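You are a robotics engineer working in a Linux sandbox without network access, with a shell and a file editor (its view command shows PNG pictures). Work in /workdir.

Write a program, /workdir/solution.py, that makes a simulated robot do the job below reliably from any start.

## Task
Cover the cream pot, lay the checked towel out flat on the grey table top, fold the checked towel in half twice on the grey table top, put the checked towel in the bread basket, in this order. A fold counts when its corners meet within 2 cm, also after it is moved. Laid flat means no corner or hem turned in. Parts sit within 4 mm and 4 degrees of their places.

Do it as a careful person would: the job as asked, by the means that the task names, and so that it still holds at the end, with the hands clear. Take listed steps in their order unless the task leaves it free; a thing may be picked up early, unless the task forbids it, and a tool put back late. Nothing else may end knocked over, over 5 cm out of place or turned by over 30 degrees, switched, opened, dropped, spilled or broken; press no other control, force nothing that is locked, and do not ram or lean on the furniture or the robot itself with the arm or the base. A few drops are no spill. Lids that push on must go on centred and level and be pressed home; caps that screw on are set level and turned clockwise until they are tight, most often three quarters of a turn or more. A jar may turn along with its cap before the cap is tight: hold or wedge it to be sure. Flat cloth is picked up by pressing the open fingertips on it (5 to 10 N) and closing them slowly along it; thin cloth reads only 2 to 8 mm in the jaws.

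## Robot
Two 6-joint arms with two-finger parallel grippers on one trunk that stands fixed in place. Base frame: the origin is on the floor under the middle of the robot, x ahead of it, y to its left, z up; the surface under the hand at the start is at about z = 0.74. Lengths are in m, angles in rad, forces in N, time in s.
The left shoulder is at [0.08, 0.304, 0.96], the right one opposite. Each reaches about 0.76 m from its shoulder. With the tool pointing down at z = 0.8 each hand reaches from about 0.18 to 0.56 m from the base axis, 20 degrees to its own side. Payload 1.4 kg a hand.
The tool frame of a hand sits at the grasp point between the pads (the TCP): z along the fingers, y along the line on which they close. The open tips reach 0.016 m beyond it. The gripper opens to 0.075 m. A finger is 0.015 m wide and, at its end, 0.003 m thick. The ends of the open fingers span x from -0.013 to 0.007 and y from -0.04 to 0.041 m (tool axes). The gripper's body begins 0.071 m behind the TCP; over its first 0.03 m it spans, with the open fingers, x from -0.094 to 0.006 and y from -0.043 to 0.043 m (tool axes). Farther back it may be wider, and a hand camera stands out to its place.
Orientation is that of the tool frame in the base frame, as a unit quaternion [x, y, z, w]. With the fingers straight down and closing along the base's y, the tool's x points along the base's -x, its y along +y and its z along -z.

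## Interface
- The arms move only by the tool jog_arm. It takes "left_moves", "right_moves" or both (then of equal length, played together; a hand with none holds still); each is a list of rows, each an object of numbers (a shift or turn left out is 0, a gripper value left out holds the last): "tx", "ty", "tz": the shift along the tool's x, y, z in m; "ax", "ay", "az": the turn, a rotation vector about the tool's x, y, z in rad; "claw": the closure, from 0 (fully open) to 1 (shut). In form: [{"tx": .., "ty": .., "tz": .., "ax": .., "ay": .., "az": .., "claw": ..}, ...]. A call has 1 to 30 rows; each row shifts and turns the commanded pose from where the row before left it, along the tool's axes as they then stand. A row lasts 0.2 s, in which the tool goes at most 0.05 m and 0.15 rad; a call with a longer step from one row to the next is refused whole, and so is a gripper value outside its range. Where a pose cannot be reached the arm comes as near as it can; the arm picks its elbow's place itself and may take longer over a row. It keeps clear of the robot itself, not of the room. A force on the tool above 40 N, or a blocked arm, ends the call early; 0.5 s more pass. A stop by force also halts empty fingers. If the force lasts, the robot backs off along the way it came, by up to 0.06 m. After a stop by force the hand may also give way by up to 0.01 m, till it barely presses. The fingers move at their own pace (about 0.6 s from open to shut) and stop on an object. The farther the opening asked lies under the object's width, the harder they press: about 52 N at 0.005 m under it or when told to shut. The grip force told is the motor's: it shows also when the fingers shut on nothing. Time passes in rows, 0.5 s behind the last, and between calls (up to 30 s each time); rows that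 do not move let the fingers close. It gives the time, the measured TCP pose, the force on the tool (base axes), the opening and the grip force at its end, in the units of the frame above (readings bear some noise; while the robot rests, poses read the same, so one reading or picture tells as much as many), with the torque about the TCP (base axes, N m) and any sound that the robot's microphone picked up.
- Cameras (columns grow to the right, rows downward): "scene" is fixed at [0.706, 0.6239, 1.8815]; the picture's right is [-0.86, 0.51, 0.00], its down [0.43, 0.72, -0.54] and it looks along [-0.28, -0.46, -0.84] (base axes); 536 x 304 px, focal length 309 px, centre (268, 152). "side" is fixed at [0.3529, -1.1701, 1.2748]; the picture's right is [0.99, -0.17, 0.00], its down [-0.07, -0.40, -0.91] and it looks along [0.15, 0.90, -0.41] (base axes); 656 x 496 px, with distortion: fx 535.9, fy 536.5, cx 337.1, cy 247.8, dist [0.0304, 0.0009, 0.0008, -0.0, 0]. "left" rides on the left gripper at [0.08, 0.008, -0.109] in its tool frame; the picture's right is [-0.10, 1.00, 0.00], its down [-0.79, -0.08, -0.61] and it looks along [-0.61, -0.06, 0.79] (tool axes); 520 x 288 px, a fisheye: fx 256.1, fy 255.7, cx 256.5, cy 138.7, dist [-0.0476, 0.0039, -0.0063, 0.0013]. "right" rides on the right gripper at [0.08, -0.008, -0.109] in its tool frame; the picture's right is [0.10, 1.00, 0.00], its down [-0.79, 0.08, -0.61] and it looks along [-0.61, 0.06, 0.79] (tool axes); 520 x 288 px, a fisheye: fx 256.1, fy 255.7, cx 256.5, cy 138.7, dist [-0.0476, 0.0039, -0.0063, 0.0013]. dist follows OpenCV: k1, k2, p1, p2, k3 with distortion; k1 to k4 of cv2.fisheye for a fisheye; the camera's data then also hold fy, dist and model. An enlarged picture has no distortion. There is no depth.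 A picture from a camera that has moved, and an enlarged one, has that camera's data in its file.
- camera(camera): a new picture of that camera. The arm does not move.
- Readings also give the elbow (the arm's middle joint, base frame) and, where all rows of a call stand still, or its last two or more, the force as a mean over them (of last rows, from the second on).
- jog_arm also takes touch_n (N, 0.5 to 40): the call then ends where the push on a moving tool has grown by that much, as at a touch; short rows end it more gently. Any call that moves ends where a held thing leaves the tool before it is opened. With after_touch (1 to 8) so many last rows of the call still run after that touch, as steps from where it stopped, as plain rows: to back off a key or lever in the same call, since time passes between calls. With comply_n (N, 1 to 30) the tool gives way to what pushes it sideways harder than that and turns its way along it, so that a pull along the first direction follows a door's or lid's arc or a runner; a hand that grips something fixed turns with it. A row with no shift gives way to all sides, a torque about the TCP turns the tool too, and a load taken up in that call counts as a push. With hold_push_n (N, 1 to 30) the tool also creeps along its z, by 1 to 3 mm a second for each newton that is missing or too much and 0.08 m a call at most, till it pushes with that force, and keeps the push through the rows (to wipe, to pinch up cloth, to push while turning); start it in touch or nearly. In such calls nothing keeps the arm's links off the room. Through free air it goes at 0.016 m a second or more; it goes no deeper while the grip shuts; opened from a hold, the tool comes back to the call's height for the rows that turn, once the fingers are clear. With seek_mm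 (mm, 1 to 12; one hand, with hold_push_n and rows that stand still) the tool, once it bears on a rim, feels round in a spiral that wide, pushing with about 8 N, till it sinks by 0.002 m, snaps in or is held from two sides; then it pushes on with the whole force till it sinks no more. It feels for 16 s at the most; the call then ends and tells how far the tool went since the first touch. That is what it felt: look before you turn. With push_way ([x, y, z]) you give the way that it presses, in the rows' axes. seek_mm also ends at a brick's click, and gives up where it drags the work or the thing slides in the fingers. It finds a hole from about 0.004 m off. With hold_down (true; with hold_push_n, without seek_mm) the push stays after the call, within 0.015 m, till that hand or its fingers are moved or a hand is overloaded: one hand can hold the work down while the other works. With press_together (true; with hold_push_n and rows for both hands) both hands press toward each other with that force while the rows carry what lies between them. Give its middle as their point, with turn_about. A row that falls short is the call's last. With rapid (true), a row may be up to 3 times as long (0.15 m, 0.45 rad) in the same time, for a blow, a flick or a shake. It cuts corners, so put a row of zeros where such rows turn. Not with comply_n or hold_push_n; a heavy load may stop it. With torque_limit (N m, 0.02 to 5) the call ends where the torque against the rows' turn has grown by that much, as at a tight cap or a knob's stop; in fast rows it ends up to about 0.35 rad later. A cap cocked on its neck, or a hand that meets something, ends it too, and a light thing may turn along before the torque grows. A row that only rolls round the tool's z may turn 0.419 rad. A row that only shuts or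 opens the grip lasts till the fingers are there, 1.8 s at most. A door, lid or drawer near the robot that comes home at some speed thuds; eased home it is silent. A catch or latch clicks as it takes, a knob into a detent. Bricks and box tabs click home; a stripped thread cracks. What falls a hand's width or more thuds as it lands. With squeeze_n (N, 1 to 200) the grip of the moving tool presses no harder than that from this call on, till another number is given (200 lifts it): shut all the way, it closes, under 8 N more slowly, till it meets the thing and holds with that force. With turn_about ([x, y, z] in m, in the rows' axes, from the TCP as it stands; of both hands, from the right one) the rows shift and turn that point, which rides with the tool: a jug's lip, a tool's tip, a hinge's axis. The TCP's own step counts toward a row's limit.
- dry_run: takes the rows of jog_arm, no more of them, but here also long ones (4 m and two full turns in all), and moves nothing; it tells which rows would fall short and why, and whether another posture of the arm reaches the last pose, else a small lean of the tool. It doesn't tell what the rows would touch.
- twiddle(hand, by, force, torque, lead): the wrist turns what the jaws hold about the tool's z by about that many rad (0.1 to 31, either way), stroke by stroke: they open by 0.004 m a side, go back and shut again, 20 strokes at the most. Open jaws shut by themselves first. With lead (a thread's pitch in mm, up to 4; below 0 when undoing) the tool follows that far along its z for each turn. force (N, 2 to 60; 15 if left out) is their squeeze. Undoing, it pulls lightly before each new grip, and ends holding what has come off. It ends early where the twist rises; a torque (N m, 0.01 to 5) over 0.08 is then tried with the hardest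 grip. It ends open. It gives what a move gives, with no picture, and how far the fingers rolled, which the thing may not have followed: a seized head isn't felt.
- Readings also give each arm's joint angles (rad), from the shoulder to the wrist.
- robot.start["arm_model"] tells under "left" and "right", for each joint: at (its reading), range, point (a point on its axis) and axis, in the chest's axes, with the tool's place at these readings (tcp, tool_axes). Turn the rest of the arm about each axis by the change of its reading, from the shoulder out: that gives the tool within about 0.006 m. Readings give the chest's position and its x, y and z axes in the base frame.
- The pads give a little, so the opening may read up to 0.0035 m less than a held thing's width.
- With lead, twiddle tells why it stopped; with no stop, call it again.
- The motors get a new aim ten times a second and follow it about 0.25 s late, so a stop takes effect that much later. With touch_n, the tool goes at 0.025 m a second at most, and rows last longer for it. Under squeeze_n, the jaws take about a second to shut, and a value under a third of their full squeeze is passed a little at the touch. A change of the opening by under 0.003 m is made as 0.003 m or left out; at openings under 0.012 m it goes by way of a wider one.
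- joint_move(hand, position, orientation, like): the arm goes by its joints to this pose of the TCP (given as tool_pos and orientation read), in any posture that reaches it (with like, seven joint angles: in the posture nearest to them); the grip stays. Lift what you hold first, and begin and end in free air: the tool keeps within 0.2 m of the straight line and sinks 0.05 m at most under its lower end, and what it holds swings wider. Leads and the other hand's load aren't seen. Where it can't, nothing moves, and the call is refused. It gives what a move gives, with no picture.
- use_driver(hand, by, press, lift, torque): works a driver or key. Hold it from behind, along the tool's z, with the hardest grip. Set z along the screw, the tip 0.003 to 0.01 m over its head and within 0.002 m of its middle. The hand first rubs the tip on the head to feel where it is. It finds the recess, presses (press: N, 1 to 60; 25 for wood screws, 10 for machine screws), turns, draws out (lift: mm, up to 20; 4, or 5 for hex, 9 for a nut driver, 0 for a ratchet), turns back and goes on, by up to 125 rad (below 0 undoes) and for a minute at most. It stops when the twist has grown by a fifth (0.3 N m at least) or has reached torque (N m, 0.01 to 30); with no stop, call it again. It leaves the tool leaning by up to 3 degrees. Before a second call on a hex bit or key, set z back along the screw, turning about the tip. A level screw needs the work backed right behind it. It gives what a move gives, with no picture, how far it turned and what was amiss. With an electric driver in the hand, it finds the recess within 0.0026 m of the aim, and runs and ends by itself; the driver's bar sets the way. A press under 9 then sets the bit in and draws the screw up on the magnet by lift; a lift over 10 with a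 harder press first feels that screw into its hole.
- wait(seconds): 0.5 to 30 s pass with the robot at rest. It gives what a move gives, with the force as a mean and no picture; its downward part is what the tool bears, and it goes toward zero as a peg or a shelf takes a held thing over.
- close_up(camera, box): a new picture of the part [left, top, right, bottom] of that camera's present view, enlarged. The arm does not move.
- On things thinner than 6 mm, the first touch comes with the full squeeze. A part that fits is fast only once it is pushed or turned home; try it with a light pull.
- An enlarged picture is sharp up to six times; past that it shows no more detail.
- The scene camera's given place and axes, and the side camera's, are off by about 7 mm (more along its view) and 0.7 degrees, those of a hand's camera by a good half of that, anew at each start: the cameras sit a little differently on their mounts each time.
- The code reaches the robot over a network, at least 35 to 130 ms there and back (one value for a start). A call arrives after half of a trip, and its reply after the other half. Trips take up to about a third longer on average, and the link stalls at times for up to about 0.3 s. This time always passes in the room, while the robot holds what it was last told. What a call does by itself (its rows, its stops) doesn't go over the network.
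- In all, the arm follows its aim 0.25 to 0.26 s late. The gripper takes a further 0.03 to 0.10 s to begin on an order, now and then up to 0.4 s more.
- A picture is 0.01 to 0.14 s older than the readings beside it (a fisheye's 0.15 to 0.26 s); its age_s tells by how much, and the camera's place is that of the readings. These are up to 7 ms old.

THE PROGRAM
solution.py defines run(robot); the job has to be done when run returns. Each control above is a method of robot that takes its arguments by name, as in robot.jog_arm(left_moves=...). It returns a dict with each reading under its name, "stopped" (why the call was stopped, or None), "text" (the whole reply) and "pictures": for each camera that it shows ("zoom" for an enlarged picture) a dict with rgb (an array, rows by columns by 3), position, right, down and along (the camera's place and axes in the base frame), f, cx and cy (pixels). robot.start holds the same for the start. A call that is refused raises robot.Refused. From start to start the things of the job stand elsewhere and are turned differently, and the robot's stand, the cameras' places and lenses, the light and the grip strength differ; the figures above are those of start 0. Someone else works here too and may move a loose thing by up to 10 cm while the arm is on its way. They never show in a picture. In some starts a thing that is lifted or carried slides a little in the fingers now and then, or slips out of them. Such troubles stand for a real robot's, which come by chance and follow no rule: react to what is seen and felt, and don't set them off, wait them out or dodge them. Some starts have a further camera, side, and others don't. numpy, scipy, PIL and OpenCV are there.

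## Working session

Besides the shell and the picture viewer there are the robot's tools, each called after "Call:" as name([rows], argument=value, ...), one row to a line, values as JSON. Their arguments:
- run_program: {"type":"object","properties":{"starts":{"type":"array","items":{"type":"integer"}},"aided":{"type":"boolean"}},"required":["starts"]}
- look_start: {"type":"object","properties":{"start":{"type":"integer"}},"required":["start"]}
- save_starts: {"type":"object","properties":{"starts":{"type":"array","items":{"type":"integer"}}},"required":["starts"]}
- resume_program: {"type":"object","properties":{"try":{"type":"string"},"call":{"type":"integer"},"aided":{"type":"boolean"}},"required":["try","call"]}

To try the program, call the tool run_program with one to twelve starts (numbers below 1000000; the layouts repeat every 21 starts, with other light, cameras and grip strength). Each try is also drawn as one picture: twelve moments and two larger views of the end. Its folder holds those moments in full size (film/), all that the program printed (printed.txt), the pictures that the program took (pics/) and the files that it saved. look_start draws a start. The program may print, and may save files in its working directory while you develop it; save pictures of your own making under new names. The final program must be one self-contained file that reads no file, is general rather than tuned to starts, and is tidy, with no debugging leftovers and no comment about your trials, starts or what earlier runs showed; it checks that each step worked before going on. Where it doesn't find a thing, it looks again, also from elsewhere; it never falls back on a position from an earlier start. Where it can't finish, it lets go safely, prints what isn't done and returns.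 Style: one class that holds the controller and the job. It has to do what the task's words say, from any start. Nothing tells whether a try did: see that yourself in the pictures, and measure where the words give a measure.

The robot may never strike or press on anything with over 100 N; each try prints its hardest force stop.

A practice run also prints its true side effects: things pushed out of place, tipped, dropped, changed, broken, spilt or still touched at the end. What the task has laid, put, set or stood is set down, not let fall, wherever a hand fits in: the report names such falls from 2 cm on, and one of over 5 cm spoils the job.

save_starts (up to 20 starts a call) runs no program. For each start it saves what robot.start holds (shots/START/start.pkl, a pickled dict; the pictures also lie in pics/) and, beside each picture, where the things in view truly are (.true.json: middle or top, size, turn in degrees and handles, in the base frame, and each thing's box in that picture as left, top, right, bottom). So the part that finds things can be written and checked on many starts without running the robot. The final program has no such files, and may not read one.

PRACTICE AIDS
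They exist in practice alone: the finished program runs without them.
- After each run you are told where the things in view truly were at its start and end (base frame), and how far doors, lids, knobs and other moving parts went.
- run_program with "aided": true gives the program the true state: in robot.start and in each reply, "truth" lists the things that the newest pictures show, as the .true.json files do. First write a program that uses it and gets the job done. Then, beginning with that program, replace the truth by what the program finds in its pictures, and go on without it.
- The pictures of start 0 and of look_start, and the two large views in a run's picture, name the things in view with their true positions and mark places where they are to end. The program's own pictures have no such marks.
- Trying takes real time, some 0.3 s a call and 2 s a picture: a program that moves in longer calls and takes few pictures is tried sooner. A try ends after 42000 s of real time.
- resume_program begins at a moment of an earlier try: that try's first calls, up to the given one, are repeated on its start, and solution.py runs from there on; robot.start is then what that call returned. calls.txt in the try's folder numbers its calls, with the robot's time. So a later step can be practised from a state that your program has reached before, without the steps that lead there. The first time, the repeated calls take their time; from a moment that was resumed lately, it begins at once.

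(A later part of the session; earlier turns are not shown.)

View /workdir/tmp/m.png

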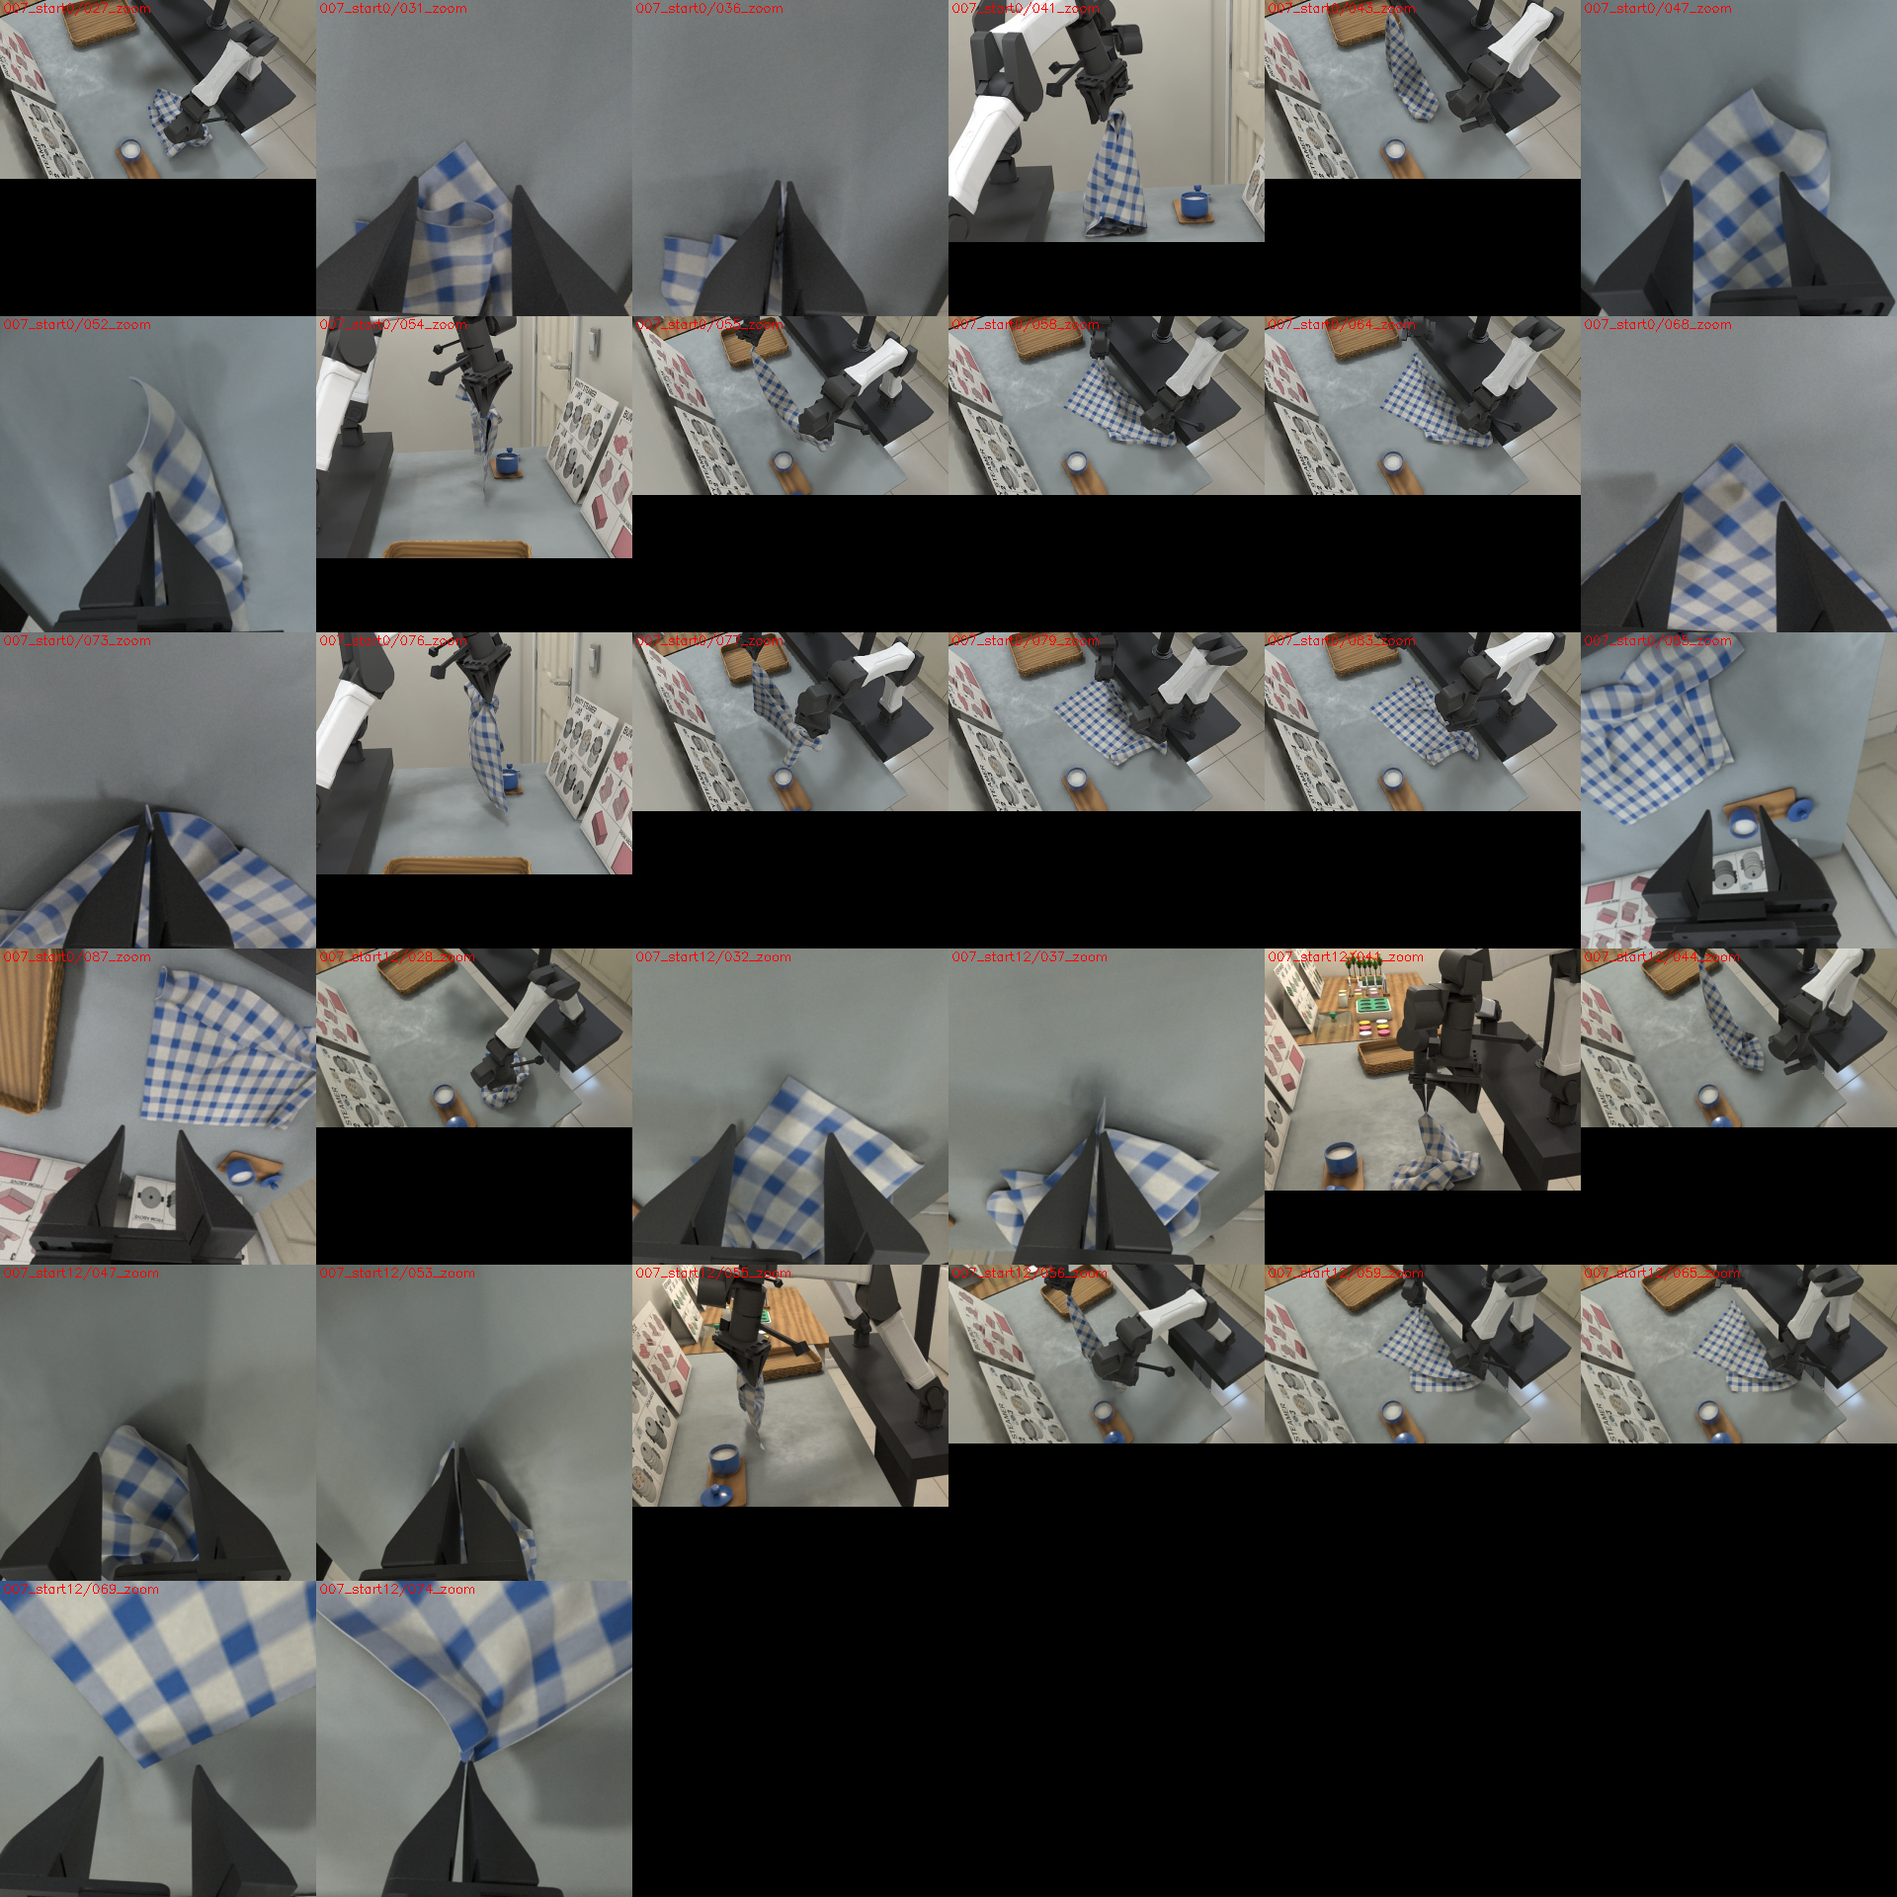

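```bash
cd /workdir; wc -l src/*; cat src/00_head.py src/10_motion.py
```

```text
  136 src/00_head.py
  108 src/10_motion.py
  111 src/20_camera.py
   32 src/devtail.py
   93 src/exp_base.py
  480 total
"""Cover the cream pot, lay the towel out flat, fold it twice and put it in the bread basket.

A place of a hand is five numbers: x, y, z of the grasp point, the heading (the way its camera
faces, seen from above) and the lean of the fingers from straight down toward that heading.
"""
import itertools

import cv2
import numpy as np
from scipy import ndimage
from scipy.optimize import least_squares, minimize
from scipy.spatial.transform import Rotation

HANDS = ("left", "right")
OTHER = {"left": "right", "right": "left"}
SIDE = {"left": 1.0, "right": -1.0}
UP = np.array([0.0, 0.0, 1.0])

# The robot.
SHOULDER = {"left": np.array([0.06, 0.3, 0.96]), "right": np.array([0.06, -0.3, 0.96])}
SHOULDER_OUT, UPPER_ARM, FOREARM, FOREARM_BEND, WRIST = 0.02, 0.264, 0.2522, 0.2402, 0.074
WRIST_TO_TCP = np.array([0.044, 0.0, 0.1663])
JOINT_LOW = np.array([-2.4, -1.4, 0.42, -1.47, -1.4, -2.0])
JOINT_HIGH = np.array([2.4, 2.0, 2.95, 1.47, 1.4, 2.0])
POINTING_DOWN = np.diag([-1.0, 1.0, -1.0])
FULL_OPENING = 0.075
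TIP = 0.016
FINGER_PEAKS = np.array([[0.0055, -0.0397, 0.016], [0.0055, 0.0397, 0.016]])

# The things.
TABLE_Z = 0.74
TOWEL_LONG, TOWEL_SHORT = 0.42, 0.30


def turn(vector):
    """Rotation matrix of a rotation vector."""
    return cv2.Rodrigues(np.asarray(vector, float))[0]


def turn_between(first, second):
    """Rotation vector, in the axes of the first orientation, that leads to the second."""
    return Rotation.from_matrix(first.T @ second).as_rotvec()


def norm(vectors):
    return np.linalg.norm(vectors, axis=-1)


def unit(vectors):
    return vectors / (norm(vectors)[..., None] + 1e-12)


def bearing(vector):
    return np.arctan2(vector[1], vector[0])


def way(angle):
    return np.array([np.cos(angle), np.sin(angle)])


def wrap(angle):
    return (angle + np.pi) % (2 * np.pi) - np.pi


def at_height(points, z):
    points = np.asarray(points, float)[..., :2]
    return np.concatenate([points, np.full(points.shape[:-1] + (1,), z)], -1)


def tool_pose(hand, joints):
    """Forward kinematics: position and axes of the tool."""
    swing, shoulder, elbow, pitch, sideways, roll = joints
    slopes = np.array([shoulder, shoulder + elbow - FOREARM_BEND, shoulder + elbow + pitch])
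    links = np.array([UPPER_ARM, FOREARM, WRIST])
    plane = turn(swing * UP)
    axes = plane @ turn([0, slopes[2], 0]) @ turn([-sideways, 0, 0]) @ turn(roll * UP)
    wrist = plane @ [SHOULDER_OUT + links @ np.sin(slopes), 0, links @ np.cos(slopes)]
    return SHOULDER[hand] + wrist + axes @ WRIST_TO_TCP, axes


def joint_angles(hand, position, axes):
    """Inverse kinematics; beyond its reach the arm comes out straight."""
    wrist = position - axes @ WRIST_TO_TCP - SHOULDER[hand]
    swing = bearing(wrist)
    local = turn(-swing * UP) @ axes
    slope = np.arctan2(local[0, 2], local[2, 2]) % (2 * np.pi)
    unrolled = np.array([np.cos(slope), 0, -np.sin(slope)]) @ local
    out = np.hypot(*wrist[:2]) - SHOULDER_OUT - WRIST * np.sin(slope)
    high = wrist[2] - WRIST * np.cos(slope)
    bend = np.arccos(np.clip((out**2 + high**2 - UPPER_ARM**2 - FOREARM**2) / (2 * UPPER_ARM * FOREARM), -1, 1))
    shoulder = np.arctan2(out, high) - np.arctan2(FOREARM * np.sin(bend), UPPER_ARM + FOREARM * np.cos(bend))
    elbow = bend + FOREARM_BEND
    return np.array([swing, shoulder, elbow, slope - shoulder - elbow,
                     np.arcsin(np.clip(local[1, 2], -1, 1)), -bearing(unrolled)])


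def project(view, points):
    """Pixels at which points of the room appear in a view; points behind it land far outside."""
    x, y, z = np.moveaxis((np.asarray(points, float) - view["position"]) @ view["axes"], -1, 0)
    if view.get("model") == "fisheye":
        radius = np.hypot(x, y) + 1e-9
        angle = np.minimum(np.arctan2(radius, z), 1.4)
        scale = angle * np.polyval([*view["dist"][::-1], 1], angle**2) / radius
    else:
        scale = 1 / np.maximum(z, 1e-3)
    return np.stack([view["cx"] + view["f"] * x * scale, view["cy"] + view.get("fy", view["f"]) * y * scale], -1) - 0.5


def sight_lines(view, pixels):
    """Unit directions, in the camera's axes, in which pixels look."""
    flat = (np.asarray(pixels, float) + 0.5 - [view["cx"], view["cy"]]) / [view["f"], view.get("fy", view["f"])]
    radius = norm(flat)[..., None]
    angle = np.arctan(radius)
    if view.get("model") == "fisheye":
        for _ in range(8):
            angle = radius / np.polyval([*view["dist"][::-1], 1], angle**2)
    return np.concatenate([unit(flat) * np.sin(angle), np.cos(angle)], -1)


class TowelJob:
    """The controller of both arms and the job that it does with them."""

    def __init__(self, robot):
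        self.robot = robot
        self.state = robot.start
        self.joint_error = {hand: np.zeros(6) for hand in HANDS}
        self.base_error = {hand: np.zeros(3) for hand in HANDS}
        self.aimed = {hand: self.reading(hand) for hand in HANDS}
        self.place = {hand: np.r_[position, bearing(-axes[:, 0]), 0] for hand, (position, axes) in self.aimed.items()}
        self.told_mount, self.mount = {}, {}
        for hand, (position, axes) in self.aimed.items():
            picture = robot.start["pictures"][hand]
            self.told_mount[hand] = self.mount[hand] = (
                (picture["position"] - position) @ axes,
                axes.T @ np.c_[picture["right"], picture["down"], picture["along"]])

    # ------------------------------------------------------------------ moving the arms

    def reading(self, hand):
        return (np.array(self.state[hand + "_tool_pos"]),
                Rotation.from_quat(self.state[hand + "_orientation"]).as_matrix())

    def opening(self, hand):
        return self.state[hand + "_grip_width"]

    def corrected(self, hand, position, axes, sign=1):
        """The true pose for a reading of the tool or, with sign -1, the reading for a true pose."""
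        shift = self.base_error[hand]
        joints = joint_angles(hand, position - shift * (sign < 0), axes)
        moved, axes = tool_pose(hand, joints + sign * self.joint_error[hand])
        return position + moved - tool_pose(hand, joints)[0] + sign * shift, axes

    def pose(self, hand):
        return self.corrected(hand, *self.reading(hand))

    def in_reach(self, hand, position, axes):
        joints = joint_angles(hand, position - self.base_error[hand], axes) - self.joint_error[hand]
        return bool(np.all(joints > JOINT_LOW) and np.all(joints < JOINT_HIGH))

    def orientation(self, hand, place, slack=2.0):
        """The tool's axes at a place, leaning outward by up to slack more where the reach needs it."""
        axes = turn(place[3] * UP) @ turn([0, -place[4], 0]) @ POINTING_DOWN
        hinge = np.r_[way(bearing(place[:2] - SHOULDER[hand][:2]) - np.pi / 2), 0]
        for extra in np.arange(0, slack + 0.01, 0.025):
            leaning = turn(hinge * extra) @ axes
            if self.in_reach(hand, place[:3], leaning):
                return leaning
        return None

    def move(self, routes, pace=0.048, claw=None, rest=0, **options):
        """Take one or both hands, in step, along lists of places. Tells whether they got there."""
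        routes = {hand: np.vstack([self.place[hand], route]) for hand, route in routes.items()}
        legs = np.diff(list(routes.values()), axis=1)
        counts = np.maximum(norm(legs[..., :3]) / pace, norm(legs[..., 3:]) / 0.135).max(0).astype(int) + 1
        marks = np.concatenate([leg + np.arange(1, count + 1) / count for leg, count in enumerate(counts)])
        paths = {}
        for hand, route in routes.items():
            places = np.array([np.interp(marks, range(len(route)), column) for column in route.T]).T
            turns = [self.orientation(hand, place) for place in places]
            if any(axes is None for axes in turns):
                raise RuntimeError(f"the {hand} hand cannot reach {route[-1, :3].round(2)}")
            paths[hand] = [self.corrected(hand, place[:3], axes, -1) for place, axes in zip(places, turns)]
            paths[hand] += paths[hand][-1:] * rest
        arrived = self.follow(paths, claw, **options)
        for hand, route in routes.items():
            self.place[hand] = route[-1].copy()
            if not arrived:
                self.place[hand][:3] = self.pose(hand)[0]
        return arrived

    def follow(self, paths, claw=None, **options):
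        """Send poses, in terms of the readings, as rows; claw is one closure or one for each pose."""
        count = len(next(iter(paths.values())))
        claws = [None] * count if claw is None else np.broadcast_to(claw, count)
        rows = {hand: [] for hand in paths}
        for index in range(count):
            steps = {hand: (path[index][0] - self.aimed[hand][0], turn_between(self.aimed[hand][1], path[index][1]))
                     for hand, path in paths.items()}
            parts = int(max(max(norm(shift) / 0.0498, norm(spin) / 0.148) for shift, spin in steps.values())) + 1
            for hand, (shift, spin) in steps.items():
                for part in range(parts):
                    step = np.r_[shift @ self.aimed[hand][1] @ turn(spin * part / parts), spin] / parts
                    row = dict(zip(("tx", "ty", "tz", "ax", "ay", "az"), step.round(6).tolist()))
                    rows[hand].append(row if claws[index] is None else {**row, "claw": float(claws[index])})
                self.aimed[hand] = paths[hand][index]
        arrived = True
        for first in range(0, len(rows[hand]), 30):
            self.state = self.robot.jog_arm(**{hand + "_moves": rows[hand][first:first + 30] for hand in rows}, **options)
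            if self.state["stopped"] or "out of reach" in self.state["text"]:
                arrived = False
                break
        for hand in paths:
            self.track(hand, trust=0.8 * (arrived and not options))
        return arrived

    def track(self, hand, trust):
        """Draw the believed command toward the reading: stops and pressing change the command unseen."""
        position, axes = self.reading(hand)
        shift, spin = self.aimed[hand][0] - position, turn_between(axes, self.aimed[hand][1])
        self.aimed[hand] = (position + shift * min(trust, 0.006 / (norm(shift) + 1e-9)),
                            axes @ turn(spin * min(trust, 0.025 / (norm(spin) + 1e-9))))

    def settle(self, hands, within=0.002, tries=3):
        """Make up for the joints' friction till the hands are at their places."""
        for _ in range(tries):
            paths = {}
            for hand in hands:
                place = self.place[hand]
                wanted = self.corrected(hand, place[:3], self.orientation(hand, place), -1)
                position, axes = self.reading(hand)
                if norm(wanted[0] - position) > within:
                    paths[hand] = [(self.aimed[hand][0] + wanted[0] - position,
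                                    wanted[1] @ axes.T @ self.aimed[hand][1])] * 2
            if not paths:
                return
            self.follow(paths)

    def shift(self, hands, by, **options):
        """Move hands by a step in the room, as they are turned."""
        return self.move({hand: [self.place[hand] + np.r_[by, 0, 0]] for hand in hands}, **options)

    def grip(self, hands, width, **options):
        return self.follow({hand: [self.aimed[hand]] for hand in hands}, 1 - width / FULL_OPENING, **options)
```

```bash
cd /workdir; cat src/20_camera.py src/devtail.py tmp/e1.py dev.py build.sh mont.py
```

```text
    # ------------------------------------------------------------------ cameras and their calibration

    def view_of(self, camera, picture):
        """A picture with its camera's pose, corrected if the camera rides on a hand."""
        view = dict(picture, camera=camera, axes=np.c_[picture["right"], picture["down"], picture["along"]])
        if camera in HANDS:
            offset, tilt = self.told_mount[camera]
            axes = Rotation.from_matrix(view["axes"] @ tilt.T).as_matrix()
            view.update(reading=(view["position"] - axes @ offset, axes), opening=self.opening(camera))
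            self.locate(view)
        return view

    def locate(self, view):
        position, axes = view["tool"] = self.corrected(view["camera"], *view["reading"])
        offset, tilt = self.mount[view["camera"]]
        view.update(position=position + axes @ offset, axes=axes @ tilt)

    def look(self, camera, box=None):
        if box is None:
            return self.view_of(camera, self.robot.camera(camera=camera)["pictures"][camera])
        return self.view_of(camera, self.robot.close_up(camera=camera, box=box)["pictures"]["zoom"])

    @staticmethod
    def gripper_in(views):
        """What stays dark in all of a hand's views: its own gripper and the rim of the lens."""
        light = np.percentile([view["rgb"].max(2) for view in views], 80, axis=0)
        return light < 0.62 * np.median(light[:90, 130:390])

    @staticmethod
    def finger_peaks(gripper):
        """The two pixels at which the open fingers end."""
        labels = ndimage.label(gripper)[0]
        rows, columns = np.nonzero(labels[:200, 120:400] == np.bincount(labels[gripper]).argmax())
        peaks = []
        for half in (columns < 140, columns >= 140):
            top = half & (rows <= rows[half].min() + 1)
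            peaks.append([120 + columns[top].mean(), rows[half].min() - 0.5])
        return np.array(peaks)

    @staticmethod
    def matches(views, grippers):
        """Rows of two views' numbers and their sight lines to one and the same feature."""
        sift = cv2.SIFT_create(900, contrastThreshold=0.015)
        features = []
        for view in views:
            grey = cv2.resize(cv2.cvtColor(view["rgb"], cv2.COLOR_RGB2GRAY), None, fx=2, fy=2, interpolation=cv2.INTER_CUBIC)
            free = ~ndimage.binary_dilation(grippers[view["camera"]], iterations=5)
            points, marks = sift.detectAndCompute(grey, cv2.resize(free.astype(np.uint8), None, fx=2, fy=2))
            pixels = (np.array([point.pt for point in points]) - 0.75) / 2
            features.append((sight_lines(view, pixels), np.sqrt(marks / marks.sum(1, keepdims=True))))
        rows = []
        for first, second in itertools.combinations(range(len(views)), 2):
            (lines, marks), (other_lines, other_marks) = features[first], features[second]
            unlike = 1 - marks @ other_marks.T
            best, two = unlike.argmin(1), np.partition(unlike, 1, axis=1)
            sure = np.flatnonzero((two[:, 0] < 0.52 * two[:, 1]) & (unlike.argmin(0)[best] == np.arange(len(best))))
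            if len(sure) >= 8:
                rows += [np.r_[first, second, lines[k], other_lines[best[k]]] for k in sure[::len(sure) // 60 + 1]]
        return np.array(rows).reshape(-1, 8)

    def calibrate(self, views):
        """Fit the joints' zero errors and the cameras' mounts so that sight lines to a feature meet.

        Returns the number of features that agree in the end.
        """
        own = {hand: [view for view in views if view["camera"] == hand] for hand in HANDS}
        grippers = {hand: self.gripper_in(own[hand]) for hand in HANDS}
        peaks = {hand: self.finger_peaks(grippers[hand]) for hand in HANDS}
        pairs = self.matches(views, grippers)
        first, second = pairs[:, :2].astype(int).T
        spread = np.r_[0.005, 0.01, 0.01, 0.05, 0.05, 0.05, [0.02] * 3, [0.003] * 3, [0.005] * 3]

        def misses(guess):
            for hand, errors in zip(HANDS, guess.reshape(2, -1) * spread):
                self.joint_error[hand], self.base_error[hand] = errors[:6], errors[6:9]
                self.mount[hand] = self.told_mount[hand][0] + errors[9:12], self.told_mount[hand][1] @ turn(errors[12:])
            for view in views:
                self.locate(view)
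            places, axes = (np.array([view[key] for view in views]) for key in ("position", "axes"))
            one = np.einsum("nij,nj->ni", axes[first], pairs[:, 2:5])
            two = np.einsum("nij,nj->ni", axes[second], pairs[:, 5:8])
            base = unit(places[second] - places[first])
            across = np.cross(base, one)
            return (across * two).sum(1) / np.hypot(norm(across), norm(np.cross(base, two))) * views[0]["f"]

        def cost(guess, scale):
            miss = misses(guess)
            terms = [0.6 * np.sign(miss) * np.sqrt(np.log1p((miss / scale)**2)), guess]
            for hand in HANDS:
                view = own[hand][0]
                seen = project(view, view["tool"][0] + FINGER_PEAKS @ view["tool"][1].T) - peaks[hand]
                drift = np.mean([view["tool"][0] - view["reading"][0] for view in own[hand]], 0)
                terms += [3 * np.tanh(seen.ravel() / 6) * 2, drift / 0.002]
            return np.concatenate(terms)

        guess = np.zeros(2 * len(spread))
        for scale in (8, 2, 0.6):
            guess = least_squares(cost, guess, args=(scale,), max_nfev=7).x
        return int((abs(misses(guess)) < 1).sum())

    def survey(self):
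        """Look over the table from several postures with both hands, and calibrate on these views."""
        views = []
        for x, y, z, heading, lean in ((0.30, 0.30, 1.06, -0.2, 0.25), (0.43, 0.17, 1.07, -0.5, 0.6),
                                       (0.43, 0.14, 0.93, 0.1, 0.3), (0.41, 0.33, 0.93, -0.7, 0.3),
                                       (0.29, 0.22, 0.94, -0.3, 0.35), (0.33, 0.22, 0.99, 0.1, 0.0)):
            self.move({hand: [[x, y * SIDE[hand], z, heading * SIDE[hand], lean]] for hand in HANDS}, claw=0, rest=2)
            views += [self.look(hand) for hand in HANDS]
        self.calibrate(views)
        return views


# ======== development harness
import pickle, sys, time, traceback
np.set_printoptions(precision=3, suppress=True, linewidth=200)
class Logged:
    def __init__(s, robot):
        s._r = robot; s.start = robot.start; s.Refused = robot.Refused; s.log = [('start', {}, robot.start)]; s.th = {}; s.t0 = time.time(); s.t = 0
        s.note(robot.start)
    def note(s, r):
        for t in r.get('truth', []): s.th[t['name']] = t
        s.t = r.get('time_s', s.t)
    def __getattr__(s, n):
        def f(**k):
            r = getattr(s._r, n)(**k); s.log.append((n, k, r)); s.note(r)
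            odd = [q + ': ' + str(v)[:150] for q, v in r.items() if 'reach' in q or q == 'stopped' and v or 'sound' in q or 'heard' in q]
            if odd: s.say('!!', *odd)
            return r
        return f
    def say(s, *a): print('[%d %.0fs %.0fr]' % (len(s.log) - 1, s.t, time.time() - s.t0), *a, flush=True)
    def towel(s, tag=''):
        t = s.th.get('checked towel')
        if t: s.say(tag, 'towel', np.array(t['own_corners']).tolist(), t['lies_open'], t['top_z']); return np.array(t['own_corners'])
def dev_zoom(J, cam, P, rad):
    if cam not in J.robot.start.get('pictures', {}): v = J.look(cam)
    else: v = J.view_of(cam, J.robot.start['pictures'][cam])
    H, W = v['rgb'].shape[:2]; u = project(v, P); d = rad * v['f'] / norm(np.array(P) - v['position']); u = np.clip(u, 5, [W - 5, H - 5])
    return J.look(cam, [int(max(0, u[0] - d)), int(max(0, u[1] - d)), int(min(W, u[0] + d)), int(min(H, u[1] + d))])
def run(robot):
    out = sys.stdout; sys.stdout = open('out.txt', 'w'); R = Logged(robot)
    try: experiment(R)
    except Exception: traceback.print_exc(file=sys.stdout); print(traceback.format_exc()[-400:], file=out)
    finally: R.say('end'); sys.stdout.close(); sys.stdout = out; pickle.dump(R.log, open('log.pkl', 'wb'))
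def pinch(J,places,var,width=0.055):
    R=J.robot; hs=list(places)
    J.move({h:[np.r_[p[:2],max(0.85,J.place[h][2]-0.1),p[2:]],np.r_[p[:2],TABLE_Z+TIP+0.03,p[2:]]] for h,p in places.items()},claw=1-width/0.075)
    J.settle(hs,0.003,1)
    for h in hs: J.look(h,[130,0,390,200])
    J.shift(hs,[0,0,-0.038],pace=0.012); t0=R.t
    a=[(J.pose(h)[0],J.state[h+'_force']) for h in hs]
    c0=1-width/0.075
    if var==0: J.follow({h:[J.aimed[h]]*3 for h in hs},[c0,c0,1],hold_push_n=7)
    elif var==1: J.follow({h:[J.aimed[h]]*5 for h in hs},[c0,c0,c0*.5+.5,c0*.2+.8,1],hold_push_n=7)
    else:
        J.follow({h:[(J.aimed[h][0]-UP*0.001*min(i+1,4)+[0.0006*(i%2),0,0],J.aimed[h][1]) for i in range(12)] for h in hs},np.r_[c0,c0,np.linspace(c0,1,8),1,1])
    R.say('pinch var',var,'%.1fs'%(R.t-t0),a,[(J.pose(h)[0],J.state[h+'_force'],J.opening(h),J.state[h+'_grip_force']) for h in hs])
    J.shift(hs,[0,0,0.07],pace=0.02)
    for h in hs: J.look(h,[130,0,390,200])
    R.say('lifted',[(J.pose(h)[0],J.opening(h),J.state[h+'_grip_force']) for h in hs]); R.towel()
    return all(J.opening(h)>0.0016 for h in hs)
def corner_place(J,h,c,toward,inset=0.022):
    u=unit(toward[:2]-c[:2]); p=c[:2]+u*inset; az=bearing(p-SHOULDER[h][:2]); best=None
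    for d in np.arange(-3.14,3.15,0.1):
        hd=az+wrap(bearing(u)+d-az)
        for lean in np.arange(0,0.6,0.05):
            if all(J.orientation(h,np.r_[p,z,hd,lean],0) is not None for z in (0.745,0.8)) and p[0]-0.1*np.cos(hd)-0.11*np.sin(lean)*np.cos(hd)>0.16:
                c_=min(abs(d),np.pi-abs(d)+0.2)+lean*0.7+0.1*abs(hd-az)
                if best is None or c_<best[0]: best=(c_,np.r_[p,hd,lean])
                break
    J.robot.say('place',h,best[1],'u',bearing(u))
    return best[1]
def park(J,h): J.move({h:[J.place[h]+[0,0,0.06,0,0],[0.3,0.38*SIDE[h],1.0,-0.2*SIDE[h],0.1]]},claw=0)
def experiment(R):
    J=TowelJob(R); J.survey(); th=R.th
    T=np.array(th['grey table top']['top']); c=np.array(th['checked towel']['centre']); var=int(round(c[0]*1000))%3
    X=T[0]-0.17; Y=(T[1]+0.2)*0.6
    def shot(z=0.78):
        dev_zoom(J,'scene',[X,Y,z],0.36); return R.towel()
    J.move({'left':[[c[0],c[1],0.88,0,0]]*1+[[c[0],c[1],0.775,0,0]],'right':[[0.3,-0.38,1.0,0.2,0.1]]*2})
    J.grip(['left'],0)
    J.move({'left':[[c[0],c[1],0.95,0,0],[X,Y-0.12,1.17,-0.6,0.3]]},rest=3); R.towel('hang1')
    J.move({'left':[[X,Y-0.10,1.10,-0.6,0.3],[X,Y+0.27,0.82,-0.3,0]]},pace=0.035); C=shot()
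    k=np.argmin(C[:,1]+2*C[:,2])
    if not pinch(J,{'right':corner_place(J,'right',C[k],np.array(th['checked towel']['centre']))},var): return
    J.grip(['left'],0.075); park(J,'left')
    J.move({'right':[[X,J.place['right'][1],1.0,0.8,0.3],[X,Y+0.13,1.29,0.8,0.9]]},rest=3); R.towel('hang2'); dev_zoom(J,'side',[X,Y+0.13,1.0],0.3)
    J.move({'right':[[X,Y+0.10,1.23,0.8,0.9],[X,Y-0.22,1.05,0.5,0.4]]},pace=0.035); C=shot()
    k2=(k+2)%4
    if not pinch(J,{'left':corner_place(J,'left',C[k2],J.place['right'][:2])},var): return
    Y=np.clip(0,T[1]+0.15,T[1]+0.33); D=0.235
    J.move({h:[[T[0]-0.05,Y+D*SIDE[h],1.03,-0.6*SIDE[h],0.3]] for h in HANDS},rest=3,pace=0.035); R.towel('diag'); R.say([(J.state[h+'_force'],J.opening(h)) for h in HANDS])
    dev_zoom(J,'side',[X+0.1,Y,0.9],0.35); dev_zoom(J,'scene',[X+0.1,Y,0.9],0.35)
    J.move({h:[[T[0]-0.05,Y+D*SIDE[h],0.99,-0.6*SIDE[h],0.3],[T[0]-0.31,Y+D*SIDE[h],0.78,-0.9*SIDE[h],0.0]] for h in HANDS},pace=0.03); C=shot()
    for h in HANDS: J.look(h)
    far=max(((k+1)%4,(k+3)%4),key=lambda i:norm(C[i]-C[k2]))
    J.grip(['right'],0.075); J.shift(['right'],[0,0,0.12]); J.look('right'); C=shot()
    mid=(C[k]+C[k2])/2; b=C[far]+unit(C[k]-C[far])+unit(C[k2]-C[far])
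    if not pinch(J,{'right':corner_place(J,'right',C[far],b)},var): return
    D=0.195
    J.move({h:[[T[0]-0.12,Y+D*SIDE[h],1.0,-0.6*SIDE[h],0.3],[T[0]-0.04,Y+D*SIDE[h],1.09,-0.6*SIDE[h],0.3]] for h in HANDS},rest=3,pace=0.035); R.towel('edge'); R.say([(J.state[h+'_force'],J.opening(h)) for h in HANDS])
    dev_zoom(J,'side',[X+0.1,Y,0.9],0.35); dev_zoom(J,'scene',[X+0.1,Y,0.9],0.35)
    J.move({h:[[T[0]-0.04,Y+D*SIDE[h],1.05,-0.6*SIDE[h],0.3],[T[0]-0.28,Y+D*SIDE[h],0.80,-0.9*SIDE[h],0.0],[T[0]-0.315,Y+D*SIDE[h],0.768,-0.9*SIDE[h],0.0]] for h in HANDS},pace=0.03); C=shot()
    J.grip(HANDS,0.04); J.move({h:[J.place[h]+[0,0,0.08,0,0],[0.3,Y+0.2*SIDE[h],1.03,-0.2*SIDE[h],0.1]] for h in HANDS},rest=2); C=shot()
    for h in HANDS: J.look(h); J.look(h,[100,0,420,200])
"""offline helpers"""
import glob,pickle,json,sys,os,types,numpy as np,cv2
from mont import mont
np.set_printoptions(precision=4,suppress=True,linewidth=200)
def source(): return ''.join(open(f).read() for f in sorted(glob.glob('/workdir/src/[0-9]*.py')))
S=types.ModuleType('S'); open('/workdir/tmp/cur.py','w').write(source()); exec(compile(source(),'/workdir/tmp/cur.py','exec'),S.__dict__)
def log(run): return pickle.load(open(f'/workdir/runs/{run}/log.pkl','rb'))
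def job(start): return S.TowelJob(types.SimpleNamespace(start=start,Refused=ValueError))
def truth(s):
    th={}
    for f in glob.glob(f'/workdir/shots/{s%21}/pics/*.true.json')+glob.glob(f'/workdir/shots/{s%21+21}/pics/*.true.json'):
        for t in json.load(open(f))['things']: th[t['name']]=t
    return th
def rect(c,size,yaw,z):
    a=np.radians(yaw); R=np.array([[np.cos(a),-np.sin(a)],[np.sin(a),np.cos(a)]])
    C=np.array([[-1,-1],[1,-1],[1,1],[-1,1],[-1,-1]])*np.array(size[:2])/2@R.T+c[:2]
    P=np.vstack([np.linspace(C[i],C[i+1],40) for i in range(4)]); return np.c_[P,np.full(len(P),z)]
def draw(v,pts=(),k=1,col=(0,0,255),r=1,im=None):
    if im is None: im=cv2.resize(v['rgb'][...,::-1],None,fx=k,fy=k,interpolation=cv2.INTER_CUBIC).copy()
    for P in pts:
        for u in S.project(v,np.reshape(P,(-1,3))):
            if abs(u).max()<1e4: cv2.circle(im,(int((u[0]+.5)*k),int((u[1]+.5)*k)),r,col,-1)
    return im
def outlines(th):
    a=np.linspace(0,6.3,40); c=th['sour cream pot']['centre']; T=th['grey table top']; B=th['basket']; Sb=th['serving board']
    return np.c_[c[0]+.037*np.cos(a),c[1]+.037*np.sin(a),a*0+.803],rect(T['top'],T['size'],T['yaw'],.74),rect(B['top'],[.235,.305],B['yaw']+90,.785),rect(Sb['centre'],Sb['size'],Sb['yaw'],.748)
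#!/bin/bash
cd /workdir; cat src/[0-9]*.py src/devtail.py "$@" > solution.py; python3 -m py_compile solution.py; date
import sys,cv2,numpy as np,os
def mont(fs,out,cols=3,w=520,h=None):
    ims=[]
    for f in fs:
        im=cv2.imread(f) if isinstance(f,str) else f
        s=w/im.shape[1]
        if h: s=min(s,h/im.shape[0])
        im=cv2.resize(im,None,fx=s,fy=s,interpolation=cv2.INTER_AREA if s<1 else cv2.INTER_CUBIC)[:,:w].copy()
        if isinstance(f,str): cv2.putText(im,'/'.join(f.replace('runs/','').replace('pics/','').split('/')[-2:])[:-4],(3,12),0,0.42,(0,0,255),1)
        ims.append(im)
    rows=[]
    for i in range(0,len(ims),cols):
        H=max(a.shape[0] for a in ims[i:i+cols]); r=np.zeros((H,w*cols,3),np.uint8)
        for j,a in enumerate(ims[i:i+cols]): r[:a.shape[0],j*w:j*w+a.shape[1]]=a
        rows.append(r)
    cv2.imwrite(out,np.vstack(rows))
if __name__=='__main__':
    mont(sys.argv[3:],'tmp/m.png',int(sys.argv[1]),int(sys.argv[2]))
```

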